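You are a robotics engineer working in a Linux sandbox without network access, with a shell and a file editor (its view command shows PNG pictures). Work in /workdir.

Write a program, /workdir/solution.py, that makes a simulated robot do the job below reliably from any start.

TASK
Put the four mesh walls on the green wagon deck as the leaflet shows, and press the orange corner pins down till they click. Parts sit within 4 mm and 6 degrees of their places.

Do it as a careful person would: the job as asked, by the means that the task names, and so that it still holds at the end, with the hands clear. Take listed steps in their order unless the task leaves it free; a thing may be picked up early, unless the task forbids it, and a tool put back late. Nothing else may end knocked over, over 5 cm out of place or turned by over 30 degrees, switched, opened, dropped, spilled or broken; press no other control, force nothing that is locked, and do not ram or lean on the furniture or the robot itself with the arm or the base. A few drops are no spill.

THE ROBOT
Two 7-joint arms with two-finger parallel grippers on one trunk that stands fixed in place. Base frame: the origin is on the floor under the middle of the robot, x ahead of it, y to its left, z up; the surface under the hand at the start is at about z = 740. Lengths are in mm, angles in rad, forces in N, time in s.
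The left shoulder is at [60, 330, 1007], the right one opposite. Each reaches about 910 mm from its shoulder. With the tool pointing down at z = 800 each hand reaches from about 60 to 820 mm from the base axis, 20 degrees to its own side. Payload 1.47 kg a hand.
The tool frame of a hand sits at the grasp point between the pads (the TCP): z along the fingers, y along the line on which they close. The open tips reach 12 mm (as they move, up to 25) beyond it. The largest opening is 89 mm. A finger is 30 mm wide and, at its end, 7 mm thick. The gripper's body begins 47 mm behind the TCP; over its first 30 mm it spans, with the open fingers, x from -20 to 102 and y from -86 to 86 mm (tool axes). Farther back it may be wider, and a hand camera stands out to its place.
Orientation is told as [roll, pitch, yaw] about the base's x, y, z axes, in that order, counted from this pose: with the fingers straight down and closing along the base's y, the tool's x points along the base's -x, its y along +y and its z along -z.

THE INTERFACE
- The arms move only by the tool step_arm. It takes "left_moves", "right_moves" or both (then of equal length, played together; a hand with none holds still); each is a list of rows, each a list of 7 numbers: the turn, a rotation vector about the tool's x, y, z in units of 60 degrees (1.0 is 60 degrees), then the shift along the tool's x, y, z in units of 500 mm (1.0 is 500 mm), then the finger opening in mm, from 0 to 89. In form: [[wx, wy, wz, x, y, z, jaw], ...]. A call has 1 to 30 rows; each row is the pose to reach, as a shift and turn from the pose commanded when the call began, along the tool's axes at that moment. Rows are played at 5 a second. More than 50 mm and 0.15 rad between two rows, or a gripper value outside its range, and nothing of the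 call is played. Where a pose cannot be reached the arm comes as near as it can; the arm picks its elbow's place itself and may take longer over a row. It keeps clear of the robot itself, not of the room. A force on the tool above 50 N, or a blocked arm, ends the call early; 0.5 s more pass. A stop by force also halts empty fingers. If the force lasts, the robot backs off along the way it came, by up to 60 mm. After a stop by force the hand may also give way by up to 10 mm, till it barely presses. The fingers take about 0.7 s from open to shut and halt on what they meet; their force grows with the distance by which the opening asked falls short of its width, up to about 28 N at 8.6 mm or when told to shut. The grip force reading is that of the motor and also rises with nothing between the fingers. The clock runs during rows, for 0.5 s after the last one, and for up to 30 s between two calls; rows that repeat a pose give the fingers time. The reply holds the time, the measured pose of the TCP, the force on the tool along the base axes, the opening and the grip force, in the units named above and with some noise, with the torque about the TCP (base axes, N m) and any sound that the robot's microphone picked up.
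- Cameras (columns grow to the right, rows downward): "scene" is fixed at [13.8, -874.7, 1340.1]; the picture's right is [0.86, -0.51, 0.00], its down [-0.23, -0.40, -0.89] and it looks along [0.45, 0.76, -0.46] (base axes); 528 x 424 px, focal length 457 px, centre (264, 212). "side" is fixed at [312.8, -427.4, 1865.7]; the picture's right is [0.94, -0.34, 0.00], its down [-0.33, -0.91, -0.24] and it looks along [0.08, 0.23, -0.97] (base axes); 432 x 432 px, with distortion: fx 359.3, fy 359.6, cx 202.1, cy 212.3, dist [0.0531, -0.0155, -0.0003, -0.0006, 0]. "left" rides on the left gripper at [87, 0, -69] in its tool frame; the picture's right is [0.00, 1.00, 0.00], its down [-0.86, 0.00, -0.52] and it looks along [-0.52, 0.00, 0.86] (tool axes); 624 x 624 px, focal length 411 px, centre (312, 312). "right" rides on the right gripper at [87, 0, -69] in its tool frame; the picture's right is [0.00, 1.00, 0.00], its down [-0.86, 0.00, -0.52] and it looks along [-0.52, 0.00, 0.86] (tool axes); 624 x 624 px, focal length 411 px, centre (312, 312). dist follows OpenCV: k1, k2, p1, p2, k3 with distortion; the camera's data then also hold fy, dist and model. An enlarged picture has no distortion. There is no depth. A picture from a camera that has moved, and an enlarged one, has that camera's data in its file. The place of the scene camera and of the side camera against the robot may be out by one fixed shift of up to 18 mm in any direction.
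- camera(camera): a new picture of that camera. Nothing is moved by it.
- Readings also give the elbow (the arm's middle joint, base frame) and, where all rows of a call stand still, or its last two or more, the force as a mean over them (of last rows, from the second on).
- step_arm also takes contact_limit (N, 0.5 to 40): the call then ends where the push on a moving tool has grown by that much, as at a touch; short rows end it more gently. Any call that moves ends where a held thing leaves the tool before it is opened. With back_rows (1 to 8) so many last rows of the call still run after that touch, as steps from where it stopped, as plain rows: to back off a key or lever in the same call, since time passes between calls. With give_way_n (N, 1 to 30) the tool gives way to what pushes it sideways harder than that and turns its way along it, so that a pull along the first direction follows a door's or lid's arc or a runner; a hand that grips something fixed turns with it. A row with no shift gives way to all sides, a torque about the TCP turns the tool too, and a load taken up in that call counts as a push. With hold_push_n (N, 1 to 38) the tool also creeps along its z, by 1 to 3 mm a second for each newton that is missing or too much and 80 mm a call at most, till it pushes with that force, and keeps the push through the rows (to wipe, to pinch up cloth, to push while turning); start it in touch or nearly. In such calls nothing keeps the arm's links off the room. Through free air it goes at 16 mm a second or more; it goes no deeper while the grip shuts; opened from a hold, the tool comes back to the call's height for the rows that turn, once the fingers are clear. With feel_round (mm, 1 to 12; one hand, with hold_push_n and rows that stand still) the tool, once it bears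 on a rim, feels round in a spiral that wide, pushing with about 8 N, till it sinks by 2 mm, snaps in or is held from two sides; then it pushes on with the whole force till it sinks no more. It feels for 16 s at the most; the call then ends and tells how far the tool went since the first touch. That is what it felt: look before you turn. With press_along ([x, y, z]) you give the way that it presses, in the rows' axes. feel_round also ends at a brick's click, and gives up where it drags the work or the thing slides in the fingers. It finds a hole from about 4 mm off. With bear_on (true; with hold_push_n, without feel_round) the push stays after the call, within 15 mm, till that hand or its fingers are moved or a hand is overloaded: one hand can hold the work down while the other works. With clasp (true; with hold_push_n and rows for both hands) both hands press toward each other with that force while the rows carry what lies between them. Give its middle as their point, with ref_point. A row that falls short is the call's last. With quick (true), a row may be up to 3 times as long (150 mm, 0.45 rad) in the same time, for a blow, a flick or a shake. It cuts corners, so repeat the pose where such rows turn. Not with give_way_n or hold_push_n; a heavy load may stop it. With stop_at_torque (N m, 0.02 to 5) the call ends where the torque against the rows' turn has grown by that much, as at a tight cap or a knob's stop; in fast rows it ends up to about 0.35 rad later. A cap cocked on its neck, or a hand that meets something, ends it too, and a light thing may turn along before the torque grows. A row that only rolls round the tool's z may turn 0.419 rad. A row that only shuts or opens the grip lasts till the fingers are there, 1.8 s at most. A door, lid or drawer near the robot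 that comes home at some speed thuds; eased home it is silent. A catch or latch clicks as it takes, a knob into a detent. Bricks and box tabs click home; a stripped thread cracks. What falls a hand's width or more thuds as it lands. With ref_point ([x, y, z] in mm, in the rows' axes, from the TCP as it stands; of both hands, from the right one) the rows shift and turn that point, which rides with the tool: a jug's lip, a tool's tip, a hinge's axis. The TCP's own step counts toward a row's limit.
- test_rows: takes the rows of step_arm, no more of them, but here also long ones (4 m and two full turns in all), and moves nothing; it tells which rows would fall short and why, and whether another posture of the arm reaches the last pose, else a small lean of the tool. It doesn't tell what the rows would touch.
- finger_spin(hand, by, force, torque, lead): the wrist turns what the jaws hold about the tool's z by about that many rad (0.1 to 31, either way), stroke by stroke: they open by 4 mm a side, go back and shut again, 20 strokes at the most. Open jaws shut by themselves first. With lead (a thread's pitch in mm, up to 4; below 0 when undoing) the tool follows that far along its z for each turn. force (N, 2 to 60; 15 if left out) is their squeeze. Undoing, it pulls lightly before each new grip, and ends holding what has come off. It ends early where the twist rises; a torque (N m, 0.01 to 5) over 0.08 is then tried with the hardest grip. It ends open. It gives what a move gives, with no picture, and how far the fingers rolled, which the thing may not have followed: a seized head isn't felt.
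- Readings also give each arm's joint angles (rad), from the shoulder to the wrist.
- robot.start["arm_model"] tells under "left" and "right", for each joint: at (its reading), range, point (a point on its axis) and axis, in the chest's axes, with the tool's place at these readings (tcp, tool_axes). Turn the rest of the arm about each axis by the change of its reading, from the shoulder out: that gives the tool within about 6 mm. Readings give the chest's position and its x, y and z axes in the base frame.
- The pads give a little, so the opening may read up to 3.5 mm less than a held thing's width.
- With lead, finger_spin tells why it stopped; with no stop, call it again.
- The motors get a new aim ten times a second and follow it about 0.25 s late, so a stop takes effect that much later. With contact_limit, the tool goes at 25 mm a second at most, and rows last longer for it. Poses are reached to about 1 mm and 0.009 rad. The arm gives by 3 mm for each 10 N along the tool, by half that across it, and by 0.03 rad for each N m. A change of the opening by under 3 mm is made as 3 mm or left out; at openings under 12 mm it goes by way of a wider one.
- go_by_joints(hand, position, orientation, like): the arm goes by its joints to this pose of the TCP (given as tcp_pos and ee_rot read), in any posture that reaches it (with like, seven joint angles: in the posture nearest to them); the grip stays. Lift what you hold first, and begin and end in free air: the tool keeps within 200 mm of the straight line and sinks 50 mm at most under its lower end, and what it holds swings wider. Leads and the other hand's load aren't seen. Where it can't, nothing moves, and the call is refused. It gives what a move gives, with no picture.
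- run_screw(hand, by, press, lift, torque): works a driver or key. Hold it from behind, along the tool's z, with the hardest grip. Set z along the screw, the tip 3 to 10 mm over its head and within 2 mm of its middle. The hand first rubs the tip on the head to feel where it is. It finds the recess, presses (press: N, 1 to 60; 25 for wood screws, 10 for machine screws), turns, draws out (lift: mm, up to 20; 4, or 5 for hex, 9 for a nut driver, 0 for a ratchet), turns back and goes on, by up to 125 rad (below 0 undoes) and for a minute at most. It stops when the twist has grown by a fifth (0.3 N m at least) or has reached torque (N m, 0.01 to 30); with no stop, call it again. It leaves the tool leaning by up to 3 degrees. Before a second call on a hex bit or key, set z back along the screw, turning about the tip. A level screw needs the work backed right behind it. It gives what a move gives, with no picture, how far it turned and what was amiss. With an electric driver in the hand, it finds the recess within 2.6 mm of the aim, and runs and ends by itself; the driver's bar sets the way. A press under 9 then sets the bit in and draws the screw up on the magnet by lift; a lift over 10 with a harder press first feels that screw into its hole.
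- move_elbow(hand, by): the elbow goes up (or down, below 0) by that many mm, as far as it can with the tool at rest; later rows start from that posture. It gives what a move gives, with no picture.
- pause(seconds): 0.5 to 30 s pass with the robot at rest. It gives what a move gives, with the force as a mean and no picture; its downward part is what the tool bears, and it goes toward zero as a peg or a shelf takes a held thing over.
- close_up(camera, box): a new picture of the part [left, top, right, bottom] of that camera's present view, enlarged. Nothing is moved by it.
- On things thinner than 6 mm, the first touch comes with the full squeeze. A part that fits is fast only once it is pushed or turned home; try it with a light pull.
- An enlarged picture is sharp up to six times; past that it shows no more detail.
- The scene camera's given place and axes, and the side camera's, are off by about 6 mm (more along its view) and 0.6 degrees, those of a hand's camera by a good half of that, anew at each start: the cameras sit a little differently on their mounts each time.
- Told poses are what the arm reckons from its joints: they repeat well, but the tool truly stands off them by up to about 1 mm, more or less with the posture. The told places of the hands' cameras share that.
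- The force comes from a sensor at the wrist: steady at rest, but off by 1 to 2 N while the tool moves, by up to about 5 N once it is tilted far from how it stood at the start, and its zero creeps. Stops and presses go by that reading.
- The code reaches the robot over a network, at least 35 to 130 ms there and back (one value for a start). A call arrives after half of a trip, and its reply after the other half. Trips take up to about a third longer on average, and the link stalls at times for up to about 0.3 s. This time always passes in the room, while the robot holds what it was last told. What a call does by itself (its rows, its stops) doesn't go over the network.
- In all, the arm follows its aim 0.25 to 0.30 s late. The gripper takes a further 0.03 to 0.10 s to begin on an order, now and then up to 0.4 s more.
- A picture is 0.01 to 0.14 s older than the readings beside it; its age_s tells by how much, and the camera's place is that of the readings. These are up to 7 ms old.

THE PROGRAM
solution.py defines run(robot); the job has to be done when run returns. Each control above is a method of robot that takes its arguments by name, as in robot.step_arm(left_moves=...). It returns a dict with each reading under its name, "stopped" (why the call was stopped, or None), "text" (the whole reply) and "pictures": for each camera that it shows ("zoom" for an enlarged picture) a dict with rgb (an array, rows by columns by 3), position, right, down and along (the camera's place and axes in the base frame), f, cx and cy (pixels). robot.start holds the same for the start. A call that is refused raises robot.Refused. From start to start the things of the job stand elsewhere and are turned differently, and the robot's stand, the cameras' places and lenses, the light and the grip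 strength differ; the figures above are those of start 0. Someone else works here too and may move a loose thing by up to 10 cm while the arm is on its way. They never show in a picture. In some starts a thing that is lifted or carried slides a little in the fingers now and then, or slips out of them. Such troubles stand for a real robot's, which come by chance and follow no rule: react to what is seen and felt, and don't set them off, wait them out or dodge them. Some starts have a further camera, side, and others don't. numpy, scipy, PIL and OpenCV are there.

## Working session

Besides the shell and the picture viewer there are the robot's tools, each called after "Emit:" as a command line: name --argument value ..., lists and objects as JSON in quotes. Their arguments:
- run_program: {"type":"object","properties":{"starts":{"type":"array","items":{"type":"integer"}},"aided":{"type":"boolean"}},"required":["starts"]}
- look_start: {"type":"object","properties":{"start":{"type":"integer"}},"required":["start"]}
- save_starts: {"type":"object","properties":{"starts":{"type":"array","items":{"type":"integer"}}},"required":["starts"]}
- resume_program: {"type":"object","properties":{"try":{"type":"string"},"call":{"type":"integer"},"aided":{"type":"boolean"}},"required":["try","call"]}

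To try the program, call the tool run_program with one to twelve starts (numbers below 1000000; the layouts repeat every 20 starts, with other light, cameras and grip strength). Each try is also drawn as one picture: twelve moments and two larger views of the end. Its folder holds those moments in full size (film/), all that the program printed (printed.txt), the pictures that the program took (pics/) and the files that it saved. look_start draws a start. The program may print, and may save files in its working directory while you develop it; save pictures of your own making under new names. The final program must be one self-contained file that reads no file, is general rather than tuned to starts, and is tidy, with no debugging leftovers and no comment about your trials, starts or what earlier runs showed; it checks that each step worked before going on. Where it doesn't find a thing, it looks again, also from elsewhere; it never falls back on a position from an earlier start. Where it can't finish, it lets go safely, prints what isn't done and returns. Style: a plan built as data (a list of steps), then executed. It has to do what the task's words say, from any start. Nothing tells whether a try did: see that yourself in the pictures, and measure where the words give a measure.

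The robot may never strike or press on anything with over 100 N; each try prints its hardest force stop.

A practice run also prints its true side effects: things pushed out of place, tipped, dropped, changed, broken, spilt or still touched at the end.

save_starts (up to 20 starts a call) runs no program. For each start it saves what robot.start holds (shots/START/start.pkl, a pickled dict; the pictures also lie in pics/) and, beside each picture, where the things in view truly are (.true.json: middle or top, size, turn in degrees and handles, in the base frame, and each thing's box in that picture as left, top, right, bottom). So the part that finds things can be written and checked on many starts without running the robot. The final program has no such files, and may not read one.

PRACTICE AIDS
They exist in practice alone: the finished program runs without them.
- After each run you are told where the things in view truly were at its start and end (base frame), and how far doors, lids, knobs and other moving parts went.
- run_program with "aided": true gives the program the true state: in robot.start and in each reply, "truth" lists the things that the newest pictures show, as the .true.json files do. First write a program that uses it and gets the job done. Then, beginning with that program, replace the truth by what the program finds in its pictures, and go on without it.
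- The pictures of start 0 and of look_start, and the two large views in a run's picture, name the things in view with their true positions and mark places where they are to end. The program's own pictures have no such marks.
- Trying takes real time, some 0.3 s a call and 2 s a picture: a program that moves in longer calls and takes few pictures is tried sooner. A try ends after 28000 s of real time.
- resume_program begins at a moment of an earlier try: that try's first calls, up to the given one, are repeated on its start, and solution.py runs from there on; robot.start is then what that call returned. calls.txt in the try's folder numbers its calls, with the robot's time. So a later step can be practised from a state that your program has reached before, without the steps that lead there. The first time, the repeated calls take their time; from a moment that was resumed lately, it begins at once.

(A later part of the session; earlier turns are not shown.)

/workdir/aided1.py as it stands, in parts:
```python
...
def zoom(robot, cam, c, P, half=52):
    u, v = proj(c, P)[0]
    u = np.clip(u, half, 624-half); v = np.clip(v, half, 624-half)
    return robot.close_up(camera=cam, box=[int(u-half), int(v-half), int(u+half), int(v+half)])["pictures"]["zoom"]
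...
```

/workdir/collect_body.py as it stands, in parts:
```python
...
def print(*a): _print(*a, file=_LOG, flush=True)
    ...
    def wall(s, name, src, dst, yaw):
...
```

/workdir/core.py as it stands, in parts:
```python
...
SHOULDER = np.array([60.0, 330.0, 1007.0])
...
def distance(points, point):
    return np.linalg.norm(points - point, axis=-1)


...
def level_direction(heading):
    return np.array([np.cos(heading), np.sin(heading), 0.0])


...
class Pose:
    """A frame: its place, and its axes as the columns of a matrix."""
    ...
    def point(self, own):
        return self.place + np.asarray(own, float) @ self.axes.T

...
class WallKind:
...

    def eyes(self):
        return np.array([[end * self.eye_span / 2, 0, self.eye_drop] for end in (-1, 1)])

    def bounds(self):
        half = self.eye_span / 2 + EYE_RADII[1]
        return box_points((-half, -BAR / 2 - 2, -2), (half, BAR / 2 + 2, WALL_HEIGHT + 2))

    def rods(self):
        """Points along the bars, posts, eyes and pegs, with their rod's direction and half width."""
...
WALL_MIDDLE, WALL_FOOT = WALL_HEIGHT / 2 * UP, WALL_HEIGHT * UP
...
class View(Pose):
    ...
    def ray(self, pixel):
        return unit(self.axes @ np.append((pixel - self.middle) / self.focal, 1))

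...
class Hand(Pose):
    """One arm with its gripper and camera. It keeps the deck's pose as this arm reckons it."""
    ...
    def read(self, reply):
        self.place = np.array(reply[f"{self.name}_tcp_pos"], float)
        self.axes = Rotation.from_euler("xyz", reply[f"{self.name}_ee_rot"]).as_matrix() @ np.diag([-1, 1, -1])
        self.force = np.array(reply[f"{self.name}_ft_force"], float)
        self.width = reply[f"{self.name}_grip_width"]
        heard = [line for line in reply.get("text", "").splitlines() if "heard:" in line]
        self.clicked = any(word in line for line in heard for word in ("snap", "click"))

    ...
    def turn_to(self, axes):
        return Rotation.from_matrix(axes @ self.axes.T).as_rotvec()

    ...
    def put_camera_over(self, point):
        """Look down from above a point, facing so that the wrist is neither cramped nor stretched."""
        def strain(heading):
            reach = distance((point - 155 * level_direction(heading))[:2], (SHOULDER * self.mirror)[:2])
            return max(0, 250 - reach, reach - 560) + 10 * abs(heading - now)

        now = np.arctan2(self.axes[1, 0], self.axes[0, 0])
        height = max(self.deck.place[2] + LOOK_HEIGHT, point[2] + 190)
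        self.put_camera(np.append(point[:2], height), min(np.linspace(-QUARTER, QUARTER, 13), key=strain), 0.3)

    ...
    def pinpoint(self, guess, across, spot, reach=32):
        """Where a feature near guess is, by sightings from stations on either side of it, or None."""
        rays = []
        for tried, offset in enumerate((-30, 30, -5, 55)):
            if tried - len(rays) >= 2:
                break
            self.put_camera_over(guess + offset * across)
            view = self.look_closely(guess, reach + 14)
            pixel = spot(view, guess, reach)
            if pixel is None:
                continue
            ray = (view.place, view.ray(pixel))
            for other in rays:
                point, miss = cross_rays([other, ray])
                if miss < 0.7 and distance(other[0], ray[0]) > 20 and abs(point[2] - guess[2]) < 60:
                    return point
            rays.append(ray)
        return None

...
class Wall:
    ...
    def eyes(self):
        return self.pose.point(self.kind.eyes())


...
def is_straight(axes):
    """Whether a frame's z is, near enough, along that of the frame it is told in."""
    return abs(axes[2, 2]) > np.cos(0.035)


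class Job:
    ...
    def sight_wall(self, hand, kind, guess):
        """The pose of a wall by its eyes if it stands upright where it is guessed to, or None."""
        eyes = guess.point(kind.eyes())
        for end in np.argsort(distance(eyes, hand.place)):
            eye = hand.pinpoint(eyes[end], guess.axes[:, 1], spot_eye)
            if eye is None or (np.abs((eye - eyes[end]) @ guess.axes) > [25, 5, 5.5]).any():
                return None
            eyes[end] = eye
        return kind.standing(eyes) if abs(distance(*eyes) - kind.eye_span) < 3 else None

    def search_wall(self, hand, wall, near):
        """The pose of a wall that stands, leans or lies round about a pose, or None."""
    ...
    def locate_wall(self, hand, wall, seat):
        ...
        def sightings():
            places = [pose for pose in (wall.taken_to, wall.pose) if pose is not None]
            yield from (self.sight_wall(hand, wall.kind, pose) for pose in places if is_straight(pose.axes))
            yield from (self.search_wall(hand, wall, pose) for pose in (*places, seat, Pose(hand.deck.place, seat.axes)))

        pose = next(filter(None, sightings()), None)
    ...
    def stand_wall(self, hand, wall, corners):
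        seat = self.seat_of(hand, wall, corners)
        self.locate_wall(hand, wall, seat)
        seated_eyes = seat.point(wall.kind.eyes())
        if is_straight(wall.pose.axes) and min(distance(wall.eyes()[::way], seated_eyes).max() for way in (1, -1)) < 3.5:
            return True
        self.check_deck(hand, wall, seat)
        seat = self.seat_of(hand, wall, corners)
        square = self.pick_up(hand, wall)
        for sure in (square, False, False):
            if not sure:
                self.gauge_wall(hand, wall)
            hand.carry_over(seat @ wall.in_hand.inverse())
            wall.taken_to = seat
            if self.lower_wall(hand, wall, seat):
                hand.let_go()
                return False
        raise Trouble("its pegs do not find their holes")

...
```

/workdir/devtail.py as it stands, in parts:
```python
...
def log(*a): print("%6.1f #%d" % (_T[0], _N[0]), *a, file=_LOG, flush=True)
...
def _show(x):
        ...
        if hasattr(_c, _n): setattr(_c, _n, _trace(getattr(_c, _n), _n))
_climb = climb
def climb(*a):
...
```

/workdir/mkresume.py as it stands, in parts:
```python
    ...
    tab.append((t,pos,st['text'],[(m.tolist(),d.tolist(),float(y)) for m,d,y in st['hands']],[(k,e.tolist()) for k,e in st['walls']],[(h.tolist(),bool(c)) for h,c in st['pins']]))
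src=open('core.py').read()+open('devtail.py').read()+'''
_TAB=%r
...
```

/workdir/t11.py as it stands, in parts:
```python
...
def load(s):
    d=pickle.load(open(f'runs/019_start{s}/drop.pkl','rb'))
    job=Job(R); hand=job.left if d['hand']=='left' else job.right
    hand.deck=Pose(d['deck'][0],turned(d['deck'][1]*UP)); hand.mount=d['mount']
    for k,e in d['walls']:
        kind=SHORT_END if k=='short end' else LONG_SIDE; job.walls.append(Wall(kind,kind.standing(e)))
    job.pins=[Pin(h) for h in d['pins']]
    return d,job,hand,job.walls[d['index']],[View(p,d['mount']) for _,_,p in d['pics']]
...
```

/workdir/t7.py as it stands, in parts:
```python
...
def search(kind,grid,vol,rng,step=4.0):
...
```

View /workdir/runs/025_start83/film.png

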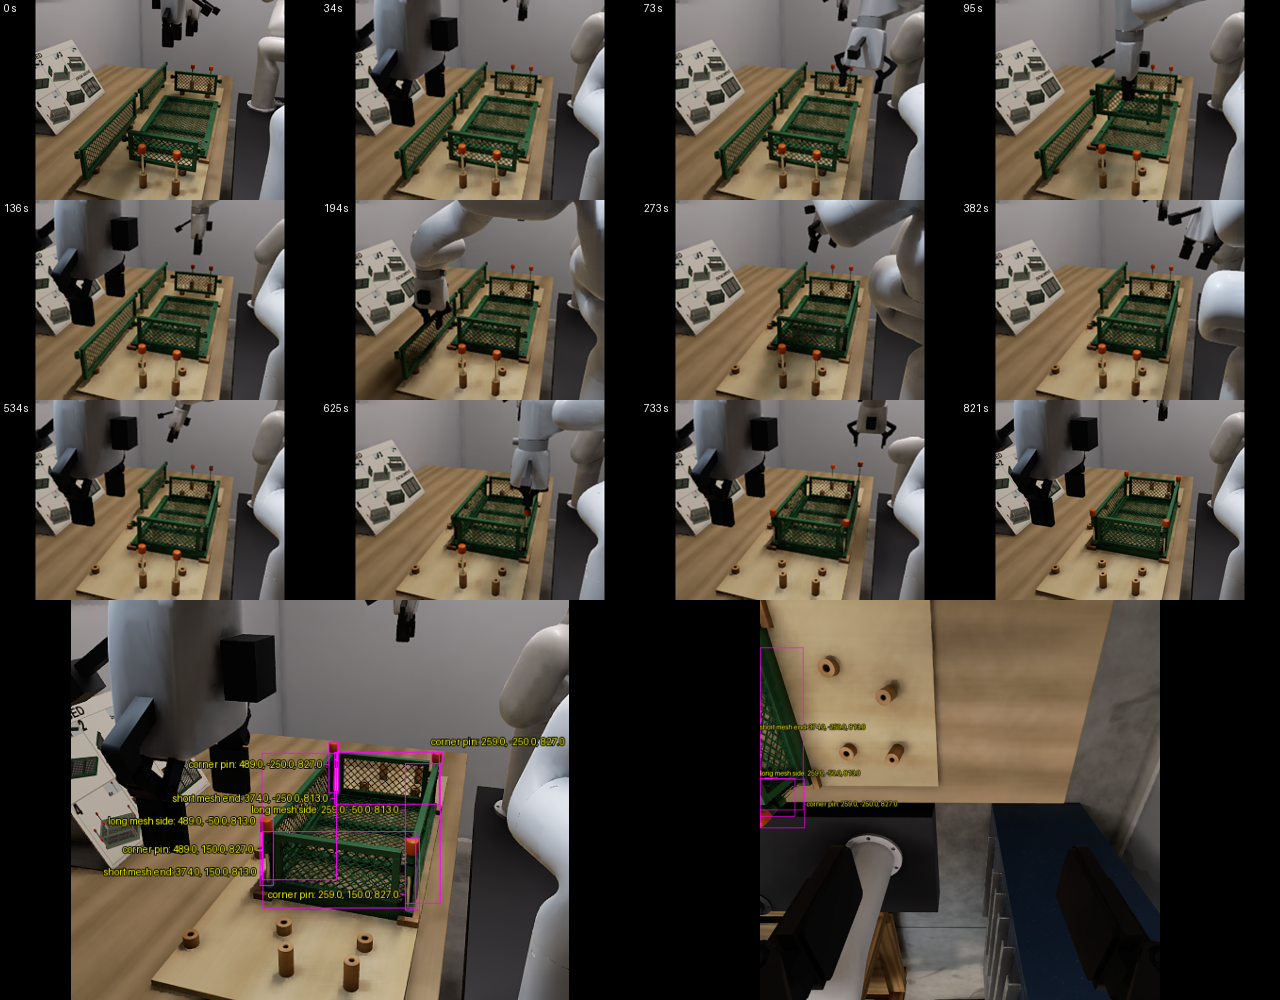

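```bash
cd /workdir && sed -n '220,264p;330,340p;436,444p;540,556p' runs/025_start83/log.txt | grep -v "pic camera" | sed -E 's/ T \[[^]]*\]//; s/ +/ /g' | cut -c1-220; ls runs/025_start83/pics | head -100 | tr '\n' ' '
```

```text
 226.4 #147 step l [ 229.2 -234.9 1001.6] [0.004, 0.302, 2.883] F [-0.3, 0.8, 0.2] w 88.9 q [0.9, 0.3, 0.6, 1.6, -0.5, 1.2, 1.4] 
 226.4 #148 pic close_up left [241, 182, 411, 352]
 226.4 #148 spot_eye (., [259.0, -251.25, 872.53], 32) -> [328.52, 295.75]
 227.3 #149 step l [ 218.6 -234.7 1001.7] [0.006, 0.304, 2.883] F [0.0, 0.4, -0.3] w 88.9 q [0.9, 0.3, 0.6, 1.6, -0.5, 1.2, 1.4] 
 227.3 #150 pic close_up left [235, 162, 407, 334]
 227.3 #150 spot_eye (., [259.0, -251.25, 872.53], 32) -> [329.42, 300.5]
 228.3 #151 step l [ 218.4 -234.8 1001.9] [0.006, 0.304, 2.883] F [-0.2, 0.5, 0.0] w 88.9 q [0.9, 0.3, 0.6, 1.6, -0.5, 1.2, 1.4] 
 228.3 #152 pic close_up left [234, 162, 406, 334]
 228.3 #152 spot_eye (., [259.0, -251.25, 872.53], 32) -> [330.61, 295.33]
 229.3 #153 step l [ 218.4 -234.8 1001.8] [0.006, 0.304, 2.883] F [-0.4, 0.7, -0.2] w 88.9 q [0.9, 0.3, 0.6, 1.6, -0.5, 1.2, 1.4] 
 229.3 #154 pic close_up left [234, 162, 406, 334]
 229.3 #154 spot_eye (., [259.0, -251.25, 872.53], 32) -> [330.64, 295.21]
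 229.3 #154 pinpoint (., [259.0, -251.25, 872.53], [-1.0, -0.0, 0.0], .) -> None
 229.3 #154 sight_wall (., ., ., P([259.0, -51.3, 872.5] [180.0, 0.0, -90.0])) -> None
 232.2 #155 step l [ 520.8 -14. 1002.1] [-0.006, 0.299, 2.878] F [0.1, 0.6, -0.4] w 88.9 q [0.4, 0.1, 0.3, 1.9, -0.2, 0.9, 0.5] 
 232.2 #156 pic close_up left [244, 182, 410, 348]
 232.2 #156 spot_eye (., [550.49, -29.96, 869.12], 32) -> None
 233.6 #157 step l [ 459.4 -14.4 1001. ] [0.004, 0.302, 2.882] F [-0.1, 0.4, 0.3] w 88.9 q [0.4, -0.0, 0.3, 2.0, -0.2, 0.8, 0.6] 
 233.6 #158 pic close_up left [205, 62, 383, 240]
 233.6 #158 spot_eye (., [550.49, -29.96, 869.12], 32) -> None
 233.6 #158 pinpoint (., [550.49, -29.96, 869.12], [-1.0, -0.0, -0.0], .) -> None
 233.6 #158 sight_wall (., ., ., P([550.4, 170.0, 869.1] [180.0, 0.0, -90.0])) -> None
 235.8 #159 step l [ 327. 154.3 1071.6] [-0.001, 0.296, 3.14] F [0.0, 0.4, -0.3] w 88.9 q [0.4, -0.8, 0.2, 2.4, -0.0, 1.2, 0.6] 
 237.6 #161 step l [ 204.1 122.8 1070.1] [-0.003, 0.302, -2.62] F [0.2, 0.1, -0.1] w 88.9 q [0.4, -1.0, 0.5, 2.4, 0.1, 1.5, 1.2] 
 239.2 #163 step l [ 74.3 122.5 1070.8] [0.005, 0.302, -2.62] F [-0.3, 0.4, 0.0] w 88.9 q [0.5, -1.2, 0.6, 2.4, 0.3, 1.8, 1.4] 
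 241.6 #165 step l [ 76. -83.7 1070.7] [-0.004, 0.302, -2.616] F [0.3, 0.7, -0.1] w 88.9 q [0.1, -0.5, 1.3, 1.8, 0.2, 1.6, 1.8] 
 243.2 #167 step l [ 205.2 -81.8 1070.5] [0.002, 0.299, -2.614] F [-0.1, 0.6, 0.1] w 88.9 q [-0.1, -0.3, 1.2, 1.8, 0.0, 1.4, 1.7] 
 244.8 #169 step l [ 334. -83.1 1071.2] [0.002, 0.299, -2.616] F [-0.1, 0.3, -0.1] w 88.9 q [-0.8, -0.2, 1.7, 1.7, -0.1, 1.4, 1.5] 
 247.5 #171 step l [ 334.1 -225.3 1070.2] [0.004, 0.298, 2.613] F [-0.3, 0.2, -0.2] w 88.9 q [-1.2, -0.4, 2.2, 1.4, 0.2, 1.2, 0.5] 
 249.3 #173 step l [ 205.1 -224.9 1070.8] [-0.005, 0.299, 2.616] F [-0.1, 0.4, 0.3] w 88.9 q [-0.9, -0.3, 2.1, 1.6, 0.0, 1.2, 0.8] 
 250.1 #175 step l [ 189.2 -224.7 1070.7] [-0.007, 0.298, 2.618] F [-0.2, 0.3, 0.3] w 88.9 q [-0.8, -0.3, 2.1, 1.6, 0.0, 1.2, 0.8] 
 250.1 #176 climb 0.259
 250.1 #176 climb 0.259
 250.1 #176 climb 0.247
 250.1 #176 fit_wall ([9], ., [258.95, -51.25, 822.53], [9]) -> None
 258.9 #177 step l [ 625.3 406.9 1068.8] [0.004, 0.3, 2.62] F [0.0, 0.7, 0.3] w 88.9 q [-1.3, 1.1, 1.9, 1.6, -1.0, 1.5, -0.1] 
 325.1 #231 step l [ 205.1 -211.3 1071.7] [0.0, 0.298, 2.353] F [0.0, 0.8, 0.2] w 88.9 q [-1.2, -0.1, 2.6, 1.7, -0.1, 1.1, 0.6] 
 326.4 #232 step l [ 245.4 -207.2 1000.7] [0.0, 0.298, 2.353] F [0.1, 0.4, 0.4] w 88.9 q [-1.3, -0.1, 2.5, 1.9, -0.1, 0.9, 0.5] 
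 326.4 #233 pic close_up left [266, 165, 438, 337]
 326.4 #233 spot_eye (., [259.0, -251.25, 872.53], 32) -> [332.81, 300.63]
 327.5 #234 step l [ 220.3 -207. 1001. ] [0.002, 0.3, 2.361] F [0.2, 0.5, 0.4] w 88.9 q [-1.2, -0.1, 2.5, 1.9, -0.1, 0.9, 0.6] 
 327.5 #235 pic close_up left [231, 130, 407, 306]
 327.5 #235 spot_eye (., [259.0, -251.25, 872.53], 32) -> [334.67, 294.53]
 327.5 #235 pinpoint (., [259.0, -251.25, 872.53], [-1.0, -0.0, 0.0], .) -> [257.31, -250.82, 865.12]
 327.5 #235 sight_wall (., ., ., P([259.0, -51.3, 872.5] [180.0, 0.0, -90.0])) -> None
 330.5 #236 step l [ 536.4 13.9 1000.5] [0.003, 0.299, 2.356] F [0.3, 0.9, -0.1] w 88.9 q [-1.7, -0.2, 2.2, 1.9, 0.3, 0.9, -0.4] 
 330.5 #237 pic close_up left [265, 166, 435, 336]
 423.6 #313 step l [ 244.6 -206.9 1000.6] [-0.002, 0.297, 2.358] F [-0.1, 0.3, 0.4] w 88.9 q [-1.2, -0.1, 2.5, 1.9, -0.1, 0.9, 0.5] 
 423.6 #314 pic close_up left [266, 164, 438, 336]
 423.6 #314 spot_eye (., [259.0, -251.25, 872.53], 32) -> [332.8, 296.66]
 424.6 #315 step l [ 220.3 -206.1 1000.8] [0.0, 0.297, 2.355] F [0.4, 0.6, 0.4] w 88.9 q [-1.2, -0.1, 2.5, 1.9, -0.1, 0.9, 0.6] 
 424.6 #316 pic close_up left [232, 127, 408, 303]
 424.6 #316 spot_eye (., [259.0, -251.25, 872.53], 32) -> [335.07, 300.3]
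 424.6 #316 pinpoint (., [259.0, -251.25, 872.53], [-1.0, -0.0, 0.0], .) -> [257.02, -250.91, 860.69]
 424.6 #316 sight_wall (., ., ., P([259.0, -51.3, 872.5] [180.0, 0.0, -90.0])) -> None
 427.6 #317 step l [536. 13.2 999.9] [0.005, 0.303, 2.354] F [-0.2, 0.7, 0.0] w 88.9 q [-1.7, -0.2, 2.2, 1.9, 0.3, 0.9, -0.4] 
 519.5 #393 step l [ 205.7 -212.3 1071. ] [-0.001, 0.302, 2.356] F [-0.1, 0.6, 0.2] w 88.9 q [-1.2, -0.1, 2.6, 1.7, -0.1, 1.1, 0.6] 
 520.9 #394 step l [ 244.1 -206.6 1001.2] [-0.002, 0.3, 2.357] F [-0.2, 0.1, 0.3] w 88.9 q [-1.2, -0.1, 2.5, 1.9, -0.1, 0.9, 0.5] 
 520.9 #395 pic close_up left [266, 163, 438, 335]
 520.9 #395 spot_eye (., [259.0, -251.25, 872.53], 32) -> [332.97, 300.65]
 522.0 #396 step l [ 219.3 -206.6 1001.2] [-0.002, 0.302, 2.356] F [-0.1, 0.2, 0.0] w 88.9 q [-1.2, -0.1, 2.5, 1.9, -0.1, 0.9, 0.6] 
 522.0 #397 pic close_up left [231, 128, 407, 304]
 522.0 #397 spot_eye (., [259.0, -251.25, 872.53], 32) -> [329.84, 295.64]
 522.0 #397 pinpoint (., [259.0, -251.25, 872.53], [-1.0, -0.0, 0.0], .) -> [258.67, -250.52, 875.45]
 525.2 #398 step l [ 235. 117.8 1000.5] [-0.002, 0.297, -2.619] F [0.3, 0.2, 0.2] w 88.9 q [-1.5, 0.8, 2.8, 2.5, -0.5, 1.5, 2.0] 
 525.2 #399 pic close_up left [198, 174, 370, 346]
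 525.2 #399 spot_eye (., [258.91, 148.75, 872.53], 32) -> [327.66, 292.94]
 526.6 #400 step l [ 174.5 117.3 1001.4] [-0.002, 0.299, -2.622] F [0.1, 0.2, 0.0] w 88.9 q [-1.3, 0.9, 2.8, 2.6, -0.5, 1.6, 2.2] 
 526.6 #401 pic close_up left [250, 65, 432, 247]
 526.6 #401 spot_eye (., [258.91, 148.75, 872.53], 32) -> [331.83, 285.65]
 526.6 #401 pinpoint (., [258.91, 148.75, 872.53], [-1.0, -0.0, 0.0], .) -> [257.97, 149.02, 873.52]
 526.6 #401 sight_wall (., ., ., P([259.0, -51.3, 872.5] [180.0, 0.0, -90.0])) -> P([258.3, -50.7, 874.5] [180.0, 0.0, 90.1])
 526.6 #401 carry_out (., the near long side) -> True
000_left.json 000_left.png 000_right.json 000_right.png 000_scene.json 000_scene.png 000_side.json 000_side.png 005_left.json 005_left.png 008_left.json 008_left.png 010_left.json 010_left.png 013_left.json 013_left.png 015_left.json 015_left.png 018_left.json 018_left.png 020_left.json 020_left.png 023_left.json 023_left.png 028_right.json 028_right.png 031_right.json 031_right.png 033_right.json 033_right.png 036_right.json 036_right.png 038_right.json 038_right.png 041_right.json 041_right.png 043_right.json 043_right.png 049_zoom.json 049_zoom.png 051_zoom.json 051_zoom.png 053_zoom.json 053_zoom.png 056_zoom.json 056_zoom.png 058_left.json 058_left.png 072_zoom.json 072_zoom.png 076_zoom.json 076_zoom.png 082_zoom.json 082_zoom.png 091_zoom.json 091_zoom.png 093_zoom.json 093_zoom.png 095_zoom.json 095_zoom.png 097_zoom.json 097_zoom.png 102_zoom.json 102_zoom.png 104_zoom.json 104_zoom.png 107_zoom.json 107_zoom.png 109_zoom.json 109_zoom.png 111_right.json 111_right.png 121_zoom.json 121_zoom.png 125_zoom.json 125_zoom.png 130_zoom.json 130_zoom.png 133_zoom.json 133_zoom.png 135_zoom.json 135_zoom.png 137_zoom.json 137_zoom.png 142_zoom.json 142_zoom.png 144_zoom.json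 144_zoom.png 146_zoom.json 146_zoom.png 148_zoom.json 148_zoom.png 151_left.json 151_left.png 163_zoom.json 163_zoom.png 167_zoom.json 167_zoom.png 174_zoom.json 174_zoom.png 
```

```bash
cd /workdir && sed -n '146,156p' runs/025_start83/calls.txt | cut -c1-160; python3 - <<'E'
import json,glob
for f in sorted(glob.glob('runs/025_start83/pics/*zoom.json')):
    j=json.load(open(f)); p=j['position']
    if abs(p[1]+251)<15 and p[0]<320: print(f,p,j['f'])
E
grep -n "right_elbow\|elbow" runs/025_start83/calls.txt | head -3; grep "go_b" runs/025_start83/log.txt | head -4 | cut -c1-220
```

```text
146 222.4 s close_up
147 226.4 s step_arm
148 226.4 s close_up
149 227.3 s step_arm
150 227.4 s close_up
151 228.3 s step_arm
152 228.3 s close_up
153 229.3 s step_arm
154 229.3 s close_up
155 232.2 s step_arm
156 232.2 s close_up
runs/025_start83/pics/178_zoom.json [289.2, -250.9, 1094.2] 1510.1
runs/025_start83/pics/180_zoom.json [278.2, -250.6, 1094.0] 1492.5
runs/025_start83/pics/182_zoom.json [278.3, -250.6, 1094.1] 1492.5
runs/025_start83/pics/184_zoom.json [278.3, -250.6, 1094.1] 1492.5
runs/025_start83/pics/270_zoom.json [289.0, -251.6, 1092.7] 1492.5
runs/025_start83/pics/272_zoom.json [263.8, -251.0, 1093.3] 1458.6
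runs/025_start83/pics/355_zoom.json [288.8, -251.3, 1092.5] 1492.5
runs/025_start83/pics/357_zoom.json [263.8, -250.8, 1092.8] 1458.6
runs/025_start83/pics/440_zoom.json [287.8, -250.6, 1093.5] 1492.5
runs/025_start83/pics/442_zoom.json [263.0, -250.8, 1093.2] 1458.6
runs/025_start83/pics/610_zoom.json [227.7, -248.0, 1142.0] 1258.4
runs/025_start83/pics/612_zoom.json [289.0, -250.1, 1141.0] 1258.4
runs/025_start83/pics/631_zoom.json [228.3, -248.3, 1092.1] 1365.5
runs/025_start83/pics/633_zoom.json [288.0, -249.4, 1091.8] 1365.5
   3.0 #1        go_b r [ 379.9 -520.  1100.3] [0.002, -0.002, 3.14] F [0.2, 0.5, -0.5] T [-0.08, 0.03, 0.0] w 88.9 q [-0.5, -0.4, -0.0, 2.0, -0.0, 1.5, -0.5] 
   5.9 #2        go_b l [ 379.3  520.  1100.1] [-0.002, 0.0, -3.14] F [-0.1, 0.2, -0.3] T [-0.03, -0.01, 0.0] w 88.9 q [-0.5, -0.4, -0.0, 2.0, -0.0, 1.5, -0.5] 
  33.6 #20        go_b l [ 380.   520.1 1099.7] [0.0, 0.0, -3.142] F [-0.1, 0.4, -0.4] T [-0.06, -0.01, -0.02] w 88.9 q [-0.5, -0.4, -0.0, 2.0, -0.0, 1.5, -0.5] 
  56.9 #36        go_b r [ 379.9 -519.7 1099.8] [0.0, -0.002, -3.14] F [0.1, 0.0, -0.4] T [0.0, 0.02, 0.0] w 88.9 q [-0.5, -0.4, -0.0, 2.0, -0.0, 1.5, -0.5] 
```

```bash
cd /workdir && python3 - <<'E'
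from PIL import Image
ims=[Image.open(f'runs/025_start83/pics/{n}_zoom.png').crop((230,200,430,400)).resize((400,400),Image.LANCZOS) for n in (178,180,182,270,272,357)]
W=Image.new('RGB',(1200,800))
for i,im in enumerate(ims): W.paste(im,(i%3*400,i//3*400))
W.save('v/a.png')
E
```

```text
(no output)
```

View /workdir/v/a.png

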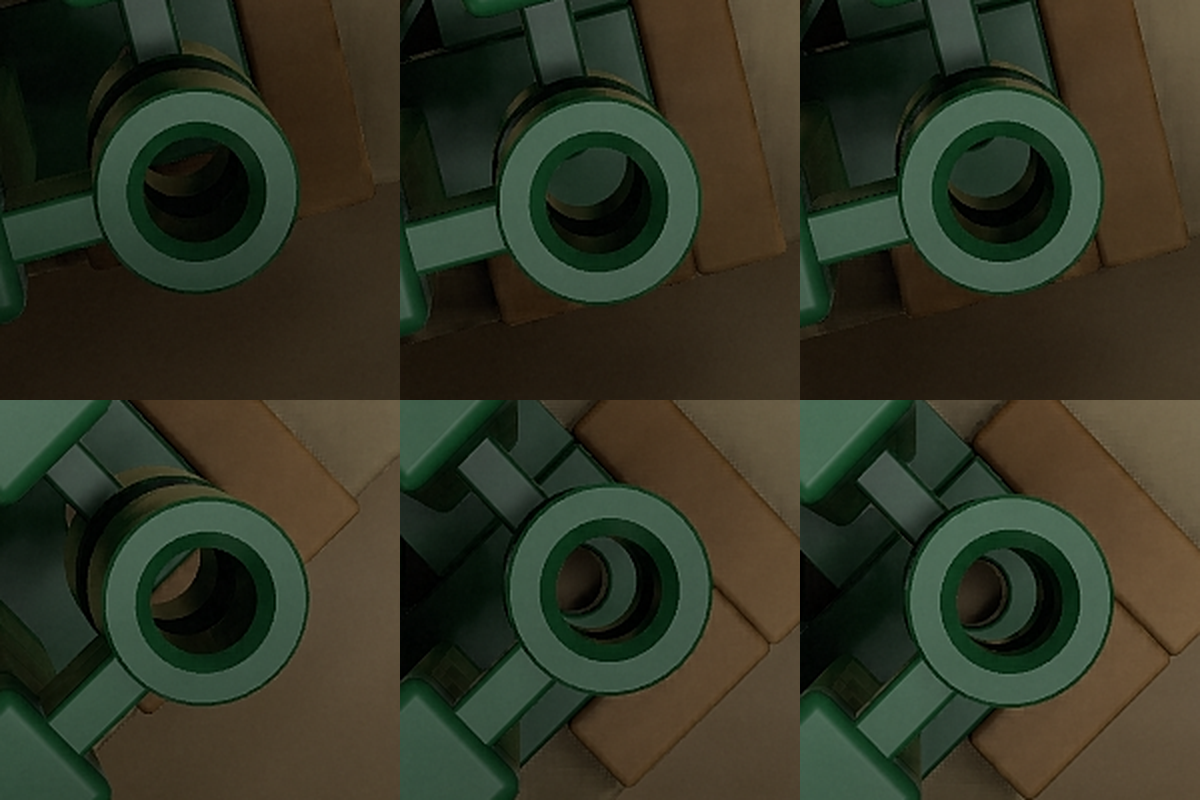

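```bash
cd /workdir && grep -h "climb\|fit_wall" runs/025_start83/log.txt | awk '{printf "%s ", $0; if ($3=="fit_wall") print ""}' | sed -E 's/ +[0-9.]+ #[0-9]+ +/ /g' | cut -c1-160; for r in runs/02[0-4]*; do grep -h "climb\|fit_wall" $r/log.txt | awk '{printf "%s ", $0; if ($3=="fit_wall") print ""}' | sed -E 's/ +[0-9.]+ #[0-9]+ +/ /g' | cut -c1-110; done; cat t11.py
```

```text
 climb 0.259 climb 0.259 climb 0.247 fit_wall ([9], ., [258.95, -51.25, 822.53], [9]) -> None 
 climb 0.324 climb 0.067 climb 0.070 fit_wall ([9], ., [550.44, 170.04, 819.12], [9]) -> None 
 climb 0.278 climb 0.268 climb 0.254 fit_wall ([9], ., [258.95, -51.25, 822.53], [9]) -> None 
 climb 0.289 climb 0.223 climb 0.214 fit_wall ([9], ., [373.95, -51.23, 722.53], [9]) -> None 
 climb 0.278 climb 0.270 climb 0.255 fit_wall ([9], ., [258.95, -51.25, 822.53], [9]) -> None 
 climb 0.309 climb 0.070 climb 0.073 fit_wall ([9], ., [550.44, 170.04, 819.12], [9]) -> None 
 climb 0.273 climb 0.185 climb 0.173 fit_wall ([9], ., [258.95, -51.25, 822.53], [9]) -> None 
 climb 0.284 climb 0.215 climb 0.181 fit_wall ([9], ., [373.95, -51.23, 722.53], [9]) -> None 
 climb 0.274 climb 0.260 climb 0.248 fit_wall ([9], ., [258.95, -51.25, 822.53], [9]) -> None 
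 climb 0.321 climb 0.069 climb 0.067 fit_wall ([9], ., [550.44, 170.04, 819.12], [9]) -> None 
 climb 0.273 climb 0.183 climb 0.174 fit_wall ([9], ., [258.95, -51.25, 822.53], [9]) -> None 
 climb 0.277 climb 0.215 climb 0.209 fit_wall ([9], ., [373.95, -51.23, 722.53], [9]) -> None 
 climb 1.191 climb 0.273 climb 0.228 fit_wall ([9], ., [552.3, 317.46, 821.63], [9]) -> P([490.0, 321.0, 863.2
 climb 2.079 climb 0.476 climb 0.372 fit_wall ((., ., ., .), ., [439.25, 50.77, 1035.0], [9]) -> P([438.8, 50.
 climb 1.336 climb 0.236 climb 0.237 fit_wall ([9], ., [362.39, 236.33, 821.86], [9]) -> P([370.1, 80.7, 789.8
 climb 1.416 climb 0.366 climb 0.304 fit_wall ([9], ., [370.23, 75.72, 740.05], [9]) -> P([370.1, 73.3, 783.5]
 climb 1.240 climb 0.349 climb 0.282 fit_wall ((., ., ., .), ., [419.61, 94.15, 1045.49], [9]) -> P([417.4, 44
 climb 1.896 climb 0.430 climb 0.348 fit_wall ((., ., ., .), ., [419.87, 50.17, 1033.3], [9]) -> P([419.4, 50.
 climb 1.875 climb 0.422 climb 0.349 fit_wall ((., ., ., .), ., [419.55, 49.93, 1035.24], [9]) -> P([421.2, 48
 climb 1.734 climb 0.458 climb 0.356 fit_wall ([9], ., [462.82, -233.6, 821.92], [9]) -> P([465.7, -301.3, 759
 climb 1.769 climb 0.463 climb 0.369 fit_wall ([9], ., [467.11, -252.68, 770.75], [9]) -> P([466.5, -296.2, 75
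 climb 1.751 climb 0.438 climb 0.337 fit_wall ([9], ., [467.34, -247.94, 771.67], [9]) -> P([466.5, -295.4, 77
 climb 1.080 climb 0.309 climb 0.413 fit_wall ((., ., ., .), ., [420.21, -94.25, 1045.91], [9]) -> P([423.0, -
 climb 1.906 climb 0.482 climb 0.391 fit_wall ((., ., ., .), ., [419.27, -50.63, 1033.3], [9]) -> P([414.8, -5
 climb 0.331 climb 0.091 climb 0.080 fit_wall ([9], ., [600.1, -168.53, 821.24], [9]) -> None 
 climb 0.779 climb 0.180 climb 0.162 fit_wall ([9], ., [308.78, 49.74, 822.5], [9]) -> P([385.4, 13.3, 927.2] 
 climb 0.772 climb 0.188 climb 0.210 fit_wall ([9], ., [385.17, -2.18, 879.67], [9]) -> P([385.9, 13.0, 924.9]
 climb 1.985 climb 0.490 climb 0.389 fit_wall ((., ., ., .), ., [419.89, -50.03, 1033.6], [9]) -> P([419.7, -5
 climb 1.827 climb 0.376 climb 0.319 fit_wall ([9], ., [464.4, 333.79, 822.18], [9]) -> P([469.0, 382.4, 869.1
 climb 1.600 climb 0.450 climb 0.368 fit_wall ((., ., ., .), ., [434.7, 49.83, 1033.47], [9]) -> P([436.2, 48.
import pickle, time, core
from core import *
np.set_printoptions(suppress=True, precision=2, linewidth=200)
class R: start=pickle.load(open('shots/0/start.pkl','rb'))
def describe(p):
    if p is None: return 'None'
    ax=p.axes;c=p.point([0,0,58.5])
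    return '%s yaw %.1f tilt %.1f pitch %.1f'%(c.round(1),(np.degrees(np.arctan2(ax[1,0],ax[0,0]))+135)%180-135,np.degrees(np.arccos(-ax[2,2])),np.degrees(np.arcsin(ax[2,0])))
_c=core.climb; SC=[]
def c2(*a): r=_c(*a); SC.append(round(r[0],3)); return r
core.climb=c2
def load(s):
    d=pickle.load(open(f'runs/019_start{s}/drop.pkl','rb'))
    job=Job(R); hand=job.left if d['hand']=='left' else job.right
    hand.deck=Pose(d['deck'][0],turned(d['deck'][1]*UP)); hand.mount=d['mount']
    for k,e in d['walls']:
        kind=SHORT_END if k=='short end' else LONG_SIDE; job.walls.append(Wall(kind,kind.standing(e)))
    job.pins=[Pin(h) for h in d['pins']]
    return d,job,hand,job.walls[d['index']],[View(p,d['mount']) for _,_,p in d['pics']]
if __name__=='__main__':
  for s in (60,61,62,65,66,68,69,72,74,76,77):
    d,job,hand,wall,views=load(s)
    print(s,d['text'],[(t['centre'],t['yaw'],t['tilt']) for t in d['truth'] if t['tilt']], 'normal:',job.choose_grip(hand,wall)[0])
    views=views[:6]+views[9:]
    t=time.time(); SC.clear(); mid=wall.pose.point(WALL_MIDDLE) if s!=77 else np.array([400,0,820.])
    p=fit_wall(views,wall.kind,mid,job.green_things(hand,wall)); print('   ',describe(p),SC,'%.1fs'%(time.time()-t))
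    if p is None: continue
    wall.pose=p; t=time.time(); g,pose=job.choose_grip(hand,wall); tool=pose@g.on_wall(); print('   ',g,tool.place,'x',tool.axes[:,0],'z',tool.axes[:,2],'%.1fs'%(time.time()-t))
    SC.clear(); p=fit_wall(views,wall.kind,mid,job.green_things(hand,None)); print('    null:',describe(p),SC)
```

```bash
cd /workdir && python3 - <<'E'
import re,glob,numpy as np
# z of pinpointed eyes against nominal, and stations that fell short
for r in sorted(glob.glob('runs/025_*')):
    out=[]
    for l in open(r+'/log.txt'):
        m=re.search(r'pinpoint \(\., \[(.*?)\], .*-> \[(.*?)\]',l)
        if m:
            g=np.array(eval(m.group(1))); p=np.array(eval(m.group(2))); out.append(round(p[2]-g[2],1))
    print(r,out)
E
```

```text
runs/025_start80 [np.float64(0.2), np.float64(-1.2), np.float64(2.0), np.float64(0.3), np.float64(-1.2), np.float64(0.5), np.float64(0.0), np.float64(0.5), np.float64(-2.5), np.float64(-2.0), np.float64(-0.7), np.float64(-0.3), np.float64(-1.8), np.float64(-1.3), np.float64(1.2), np.float64(0.6), np.float64(3.5), np.float64(-1.6), np.float64(1.9), np.float64(3.6), np.float64(-2.7), np.float64(0.8), np.float64(5.5), np.float64(-4.2), np.float64(2.6), np.float64(3.7), np.float64(-3.2), np.float64(2.5)]
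runs/025_start81 [np.float64(0.0), np.float64(-0.7), np.float64(0.7), np.float64(0.3), np.float64(-2.6), np.float64(-0.4), np.float64(0.6), np.float64(0.4), np.float64(-1.4), np.float64(-1.4), np.float64(0.2), np.float64(0.7), np.float64(-2.9), np.float64(-2.5), np.float64(0.4), np.float64(0.8), np.float64(4.9), np.float64(-1.9), np.float64(2.0), np.float64(4.2), np.float64(-3.6), np.float64(0.8), np.float64(4.0), np.float64(-1.8), np.float64(2.2), np.float64(5.0), np.float64(-3.8), np.float64(0.5)]
runs/025_start82 [np.float64(-1.4), np.float64(-1.7), np.float64(-0.2), np.float64(0.8), np.float64(-0.7), np.float64(-0.8), np.float64(0.4), np.float64(-0.1), np.float64(-1.2), np.float64(-2.5), np.float64(-1.2), np.float64(2.3), np.float64(-2.0), np.float64(-2.0), np.float64(-0.9), np.float64(-0.2), np.float64(4.7), np.float64(-3.9), np.float64(0.3), np.float64(4.5), np.float64(-2.7), np.float64(1.0), np.float64(1.1), np.float64(-3.5), np.float64(0.5), np.float64(-0.1), np.float64(-2.4), np.float64(1.0)]
runs/025_start83 [np.float64(-0.0), np.float64(-1.2), np.float64(2.2), np.float64(0.4), np.float64(-0.3), np.float64(-2.6), np.float64(0.9), np.float64(-1.9), np.float64(-3.2), np.float64(-3.6), np.float64(-3.6), np.float64(-7.4), np.float64(-11.8), np.float64(2.9), np.float64(1.0), np.float64(-4.1), np.float64(-3.8), np.float64(-0.5), np.float64(1.7), np.float64(9.1), np.float64(-0.5), np.float64(1.8), np.float64(4.1), np.float64(-0.1), np.float64(1.6), np.float64(3.3), np.float64(-1.6), np.float64(0.5), np.float64(3.5), np.float64(-2.0), np.float64(1.4)]
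```

```bash
cd /workdir && python3 - <<'E'
s=open('core.py').read()
def rep(a,b):
    global s
    assert s.count(a)==1,(s.count(a),a)
    s=s.replace(a,b)
rep('''        """Look down from above a point, facing so that the wrist is neither cramped nor stretched."""
        def strain(heading):
            reach = distance((point - 155 * level_direction(heading))[:2], (SHOULDER * self.mirror)[:2])
            return max(0, 250 - reach, reach - 560) + 10 * abs(heading - now)
''','''        """Look down from above a point, facing so that the wrist is clear of both shoulders and in reach."""
        def strain(heading):
            wrist = (point - 155 * level_direction(heading)) * self.mirror
            own, other = (distance(wrist[:2], SHOULDER[:2] * [1, side]) for side in (1, -1))
            return max(0, 250 - own, 300 - other, own - 560) + 10 * abs(heading - now)
''')
rep("enumerate((-30, 30, -5, 55))","enumerate((-30, 30, 55, -55))")
rep("distance(other[0], ray[0]) > 20","distance(other[0], ray[0]) > 45")
rep("> [25, 5, 5.5]","> [25, 5, 8]")
rep('''            yield from (self.search_wall(hand, wall, pose) for pose in (*places, seat, Pose(hand.deck.place, seat.axes)))
''','''            places += [Pose(hand.deck.point(WALL_FOOT), seat.axes), seat]
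            yield from (self.search_wall(hand, wall, pose) for pose in places)
''')
rep('''        seated_eyes = seat.point(wall.kind.eyes())
        if is_straight(wall.pose.axes) and min(distance(wall.eyes()[::way], seated_eyes).max() for way in (1, -1)) < 3.5:
            return True
''','''        if wall.stands_at(seat):
            return True
''')
rep('''    def eyes(self):
        return self.pose.point(self.kind.eyes())
''','''    def eyes(self):
        return self.pose.point(self.kind.eyes())

    def stands_at(self, seat):
        """Whether it was seen upright in a seat, either way round. Heights are seen half as sharply."""
        misses = [(self.eyes()[::way] - seat.point(self.kind.eyes())) * [1, 1, 0.5] for way in (1, -1)]
        return is_straight(self.pose.axes) and distance(np.array(misses), 0).max(axis=1).min() < 3.5
''')
open('core.py','w').write(s)
d=open('devtail.py').read()
d=d.replace('''_climb = climb''','''_travel = Hand.travel
def _travel2(self, pose):
    _travel(self, pose)
    if distance(self.place, pose.place) > 5 or np.linalg.norm(self.turn_to(pose.axes)) > 0.05: log("SHORT", self.name, _show(pose), "by", (self.place - pose.place).round(0), self.turn_to(pose.axes))
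Hand.travel = _travel2
_climb = climb''')
open('devtail.py','w').write(d)
E
cat core.py devtail.py > solution.py && python3 -c "import ast;ast.parse(open('solution.py').read())" && echo ok
```

```text
ok
```

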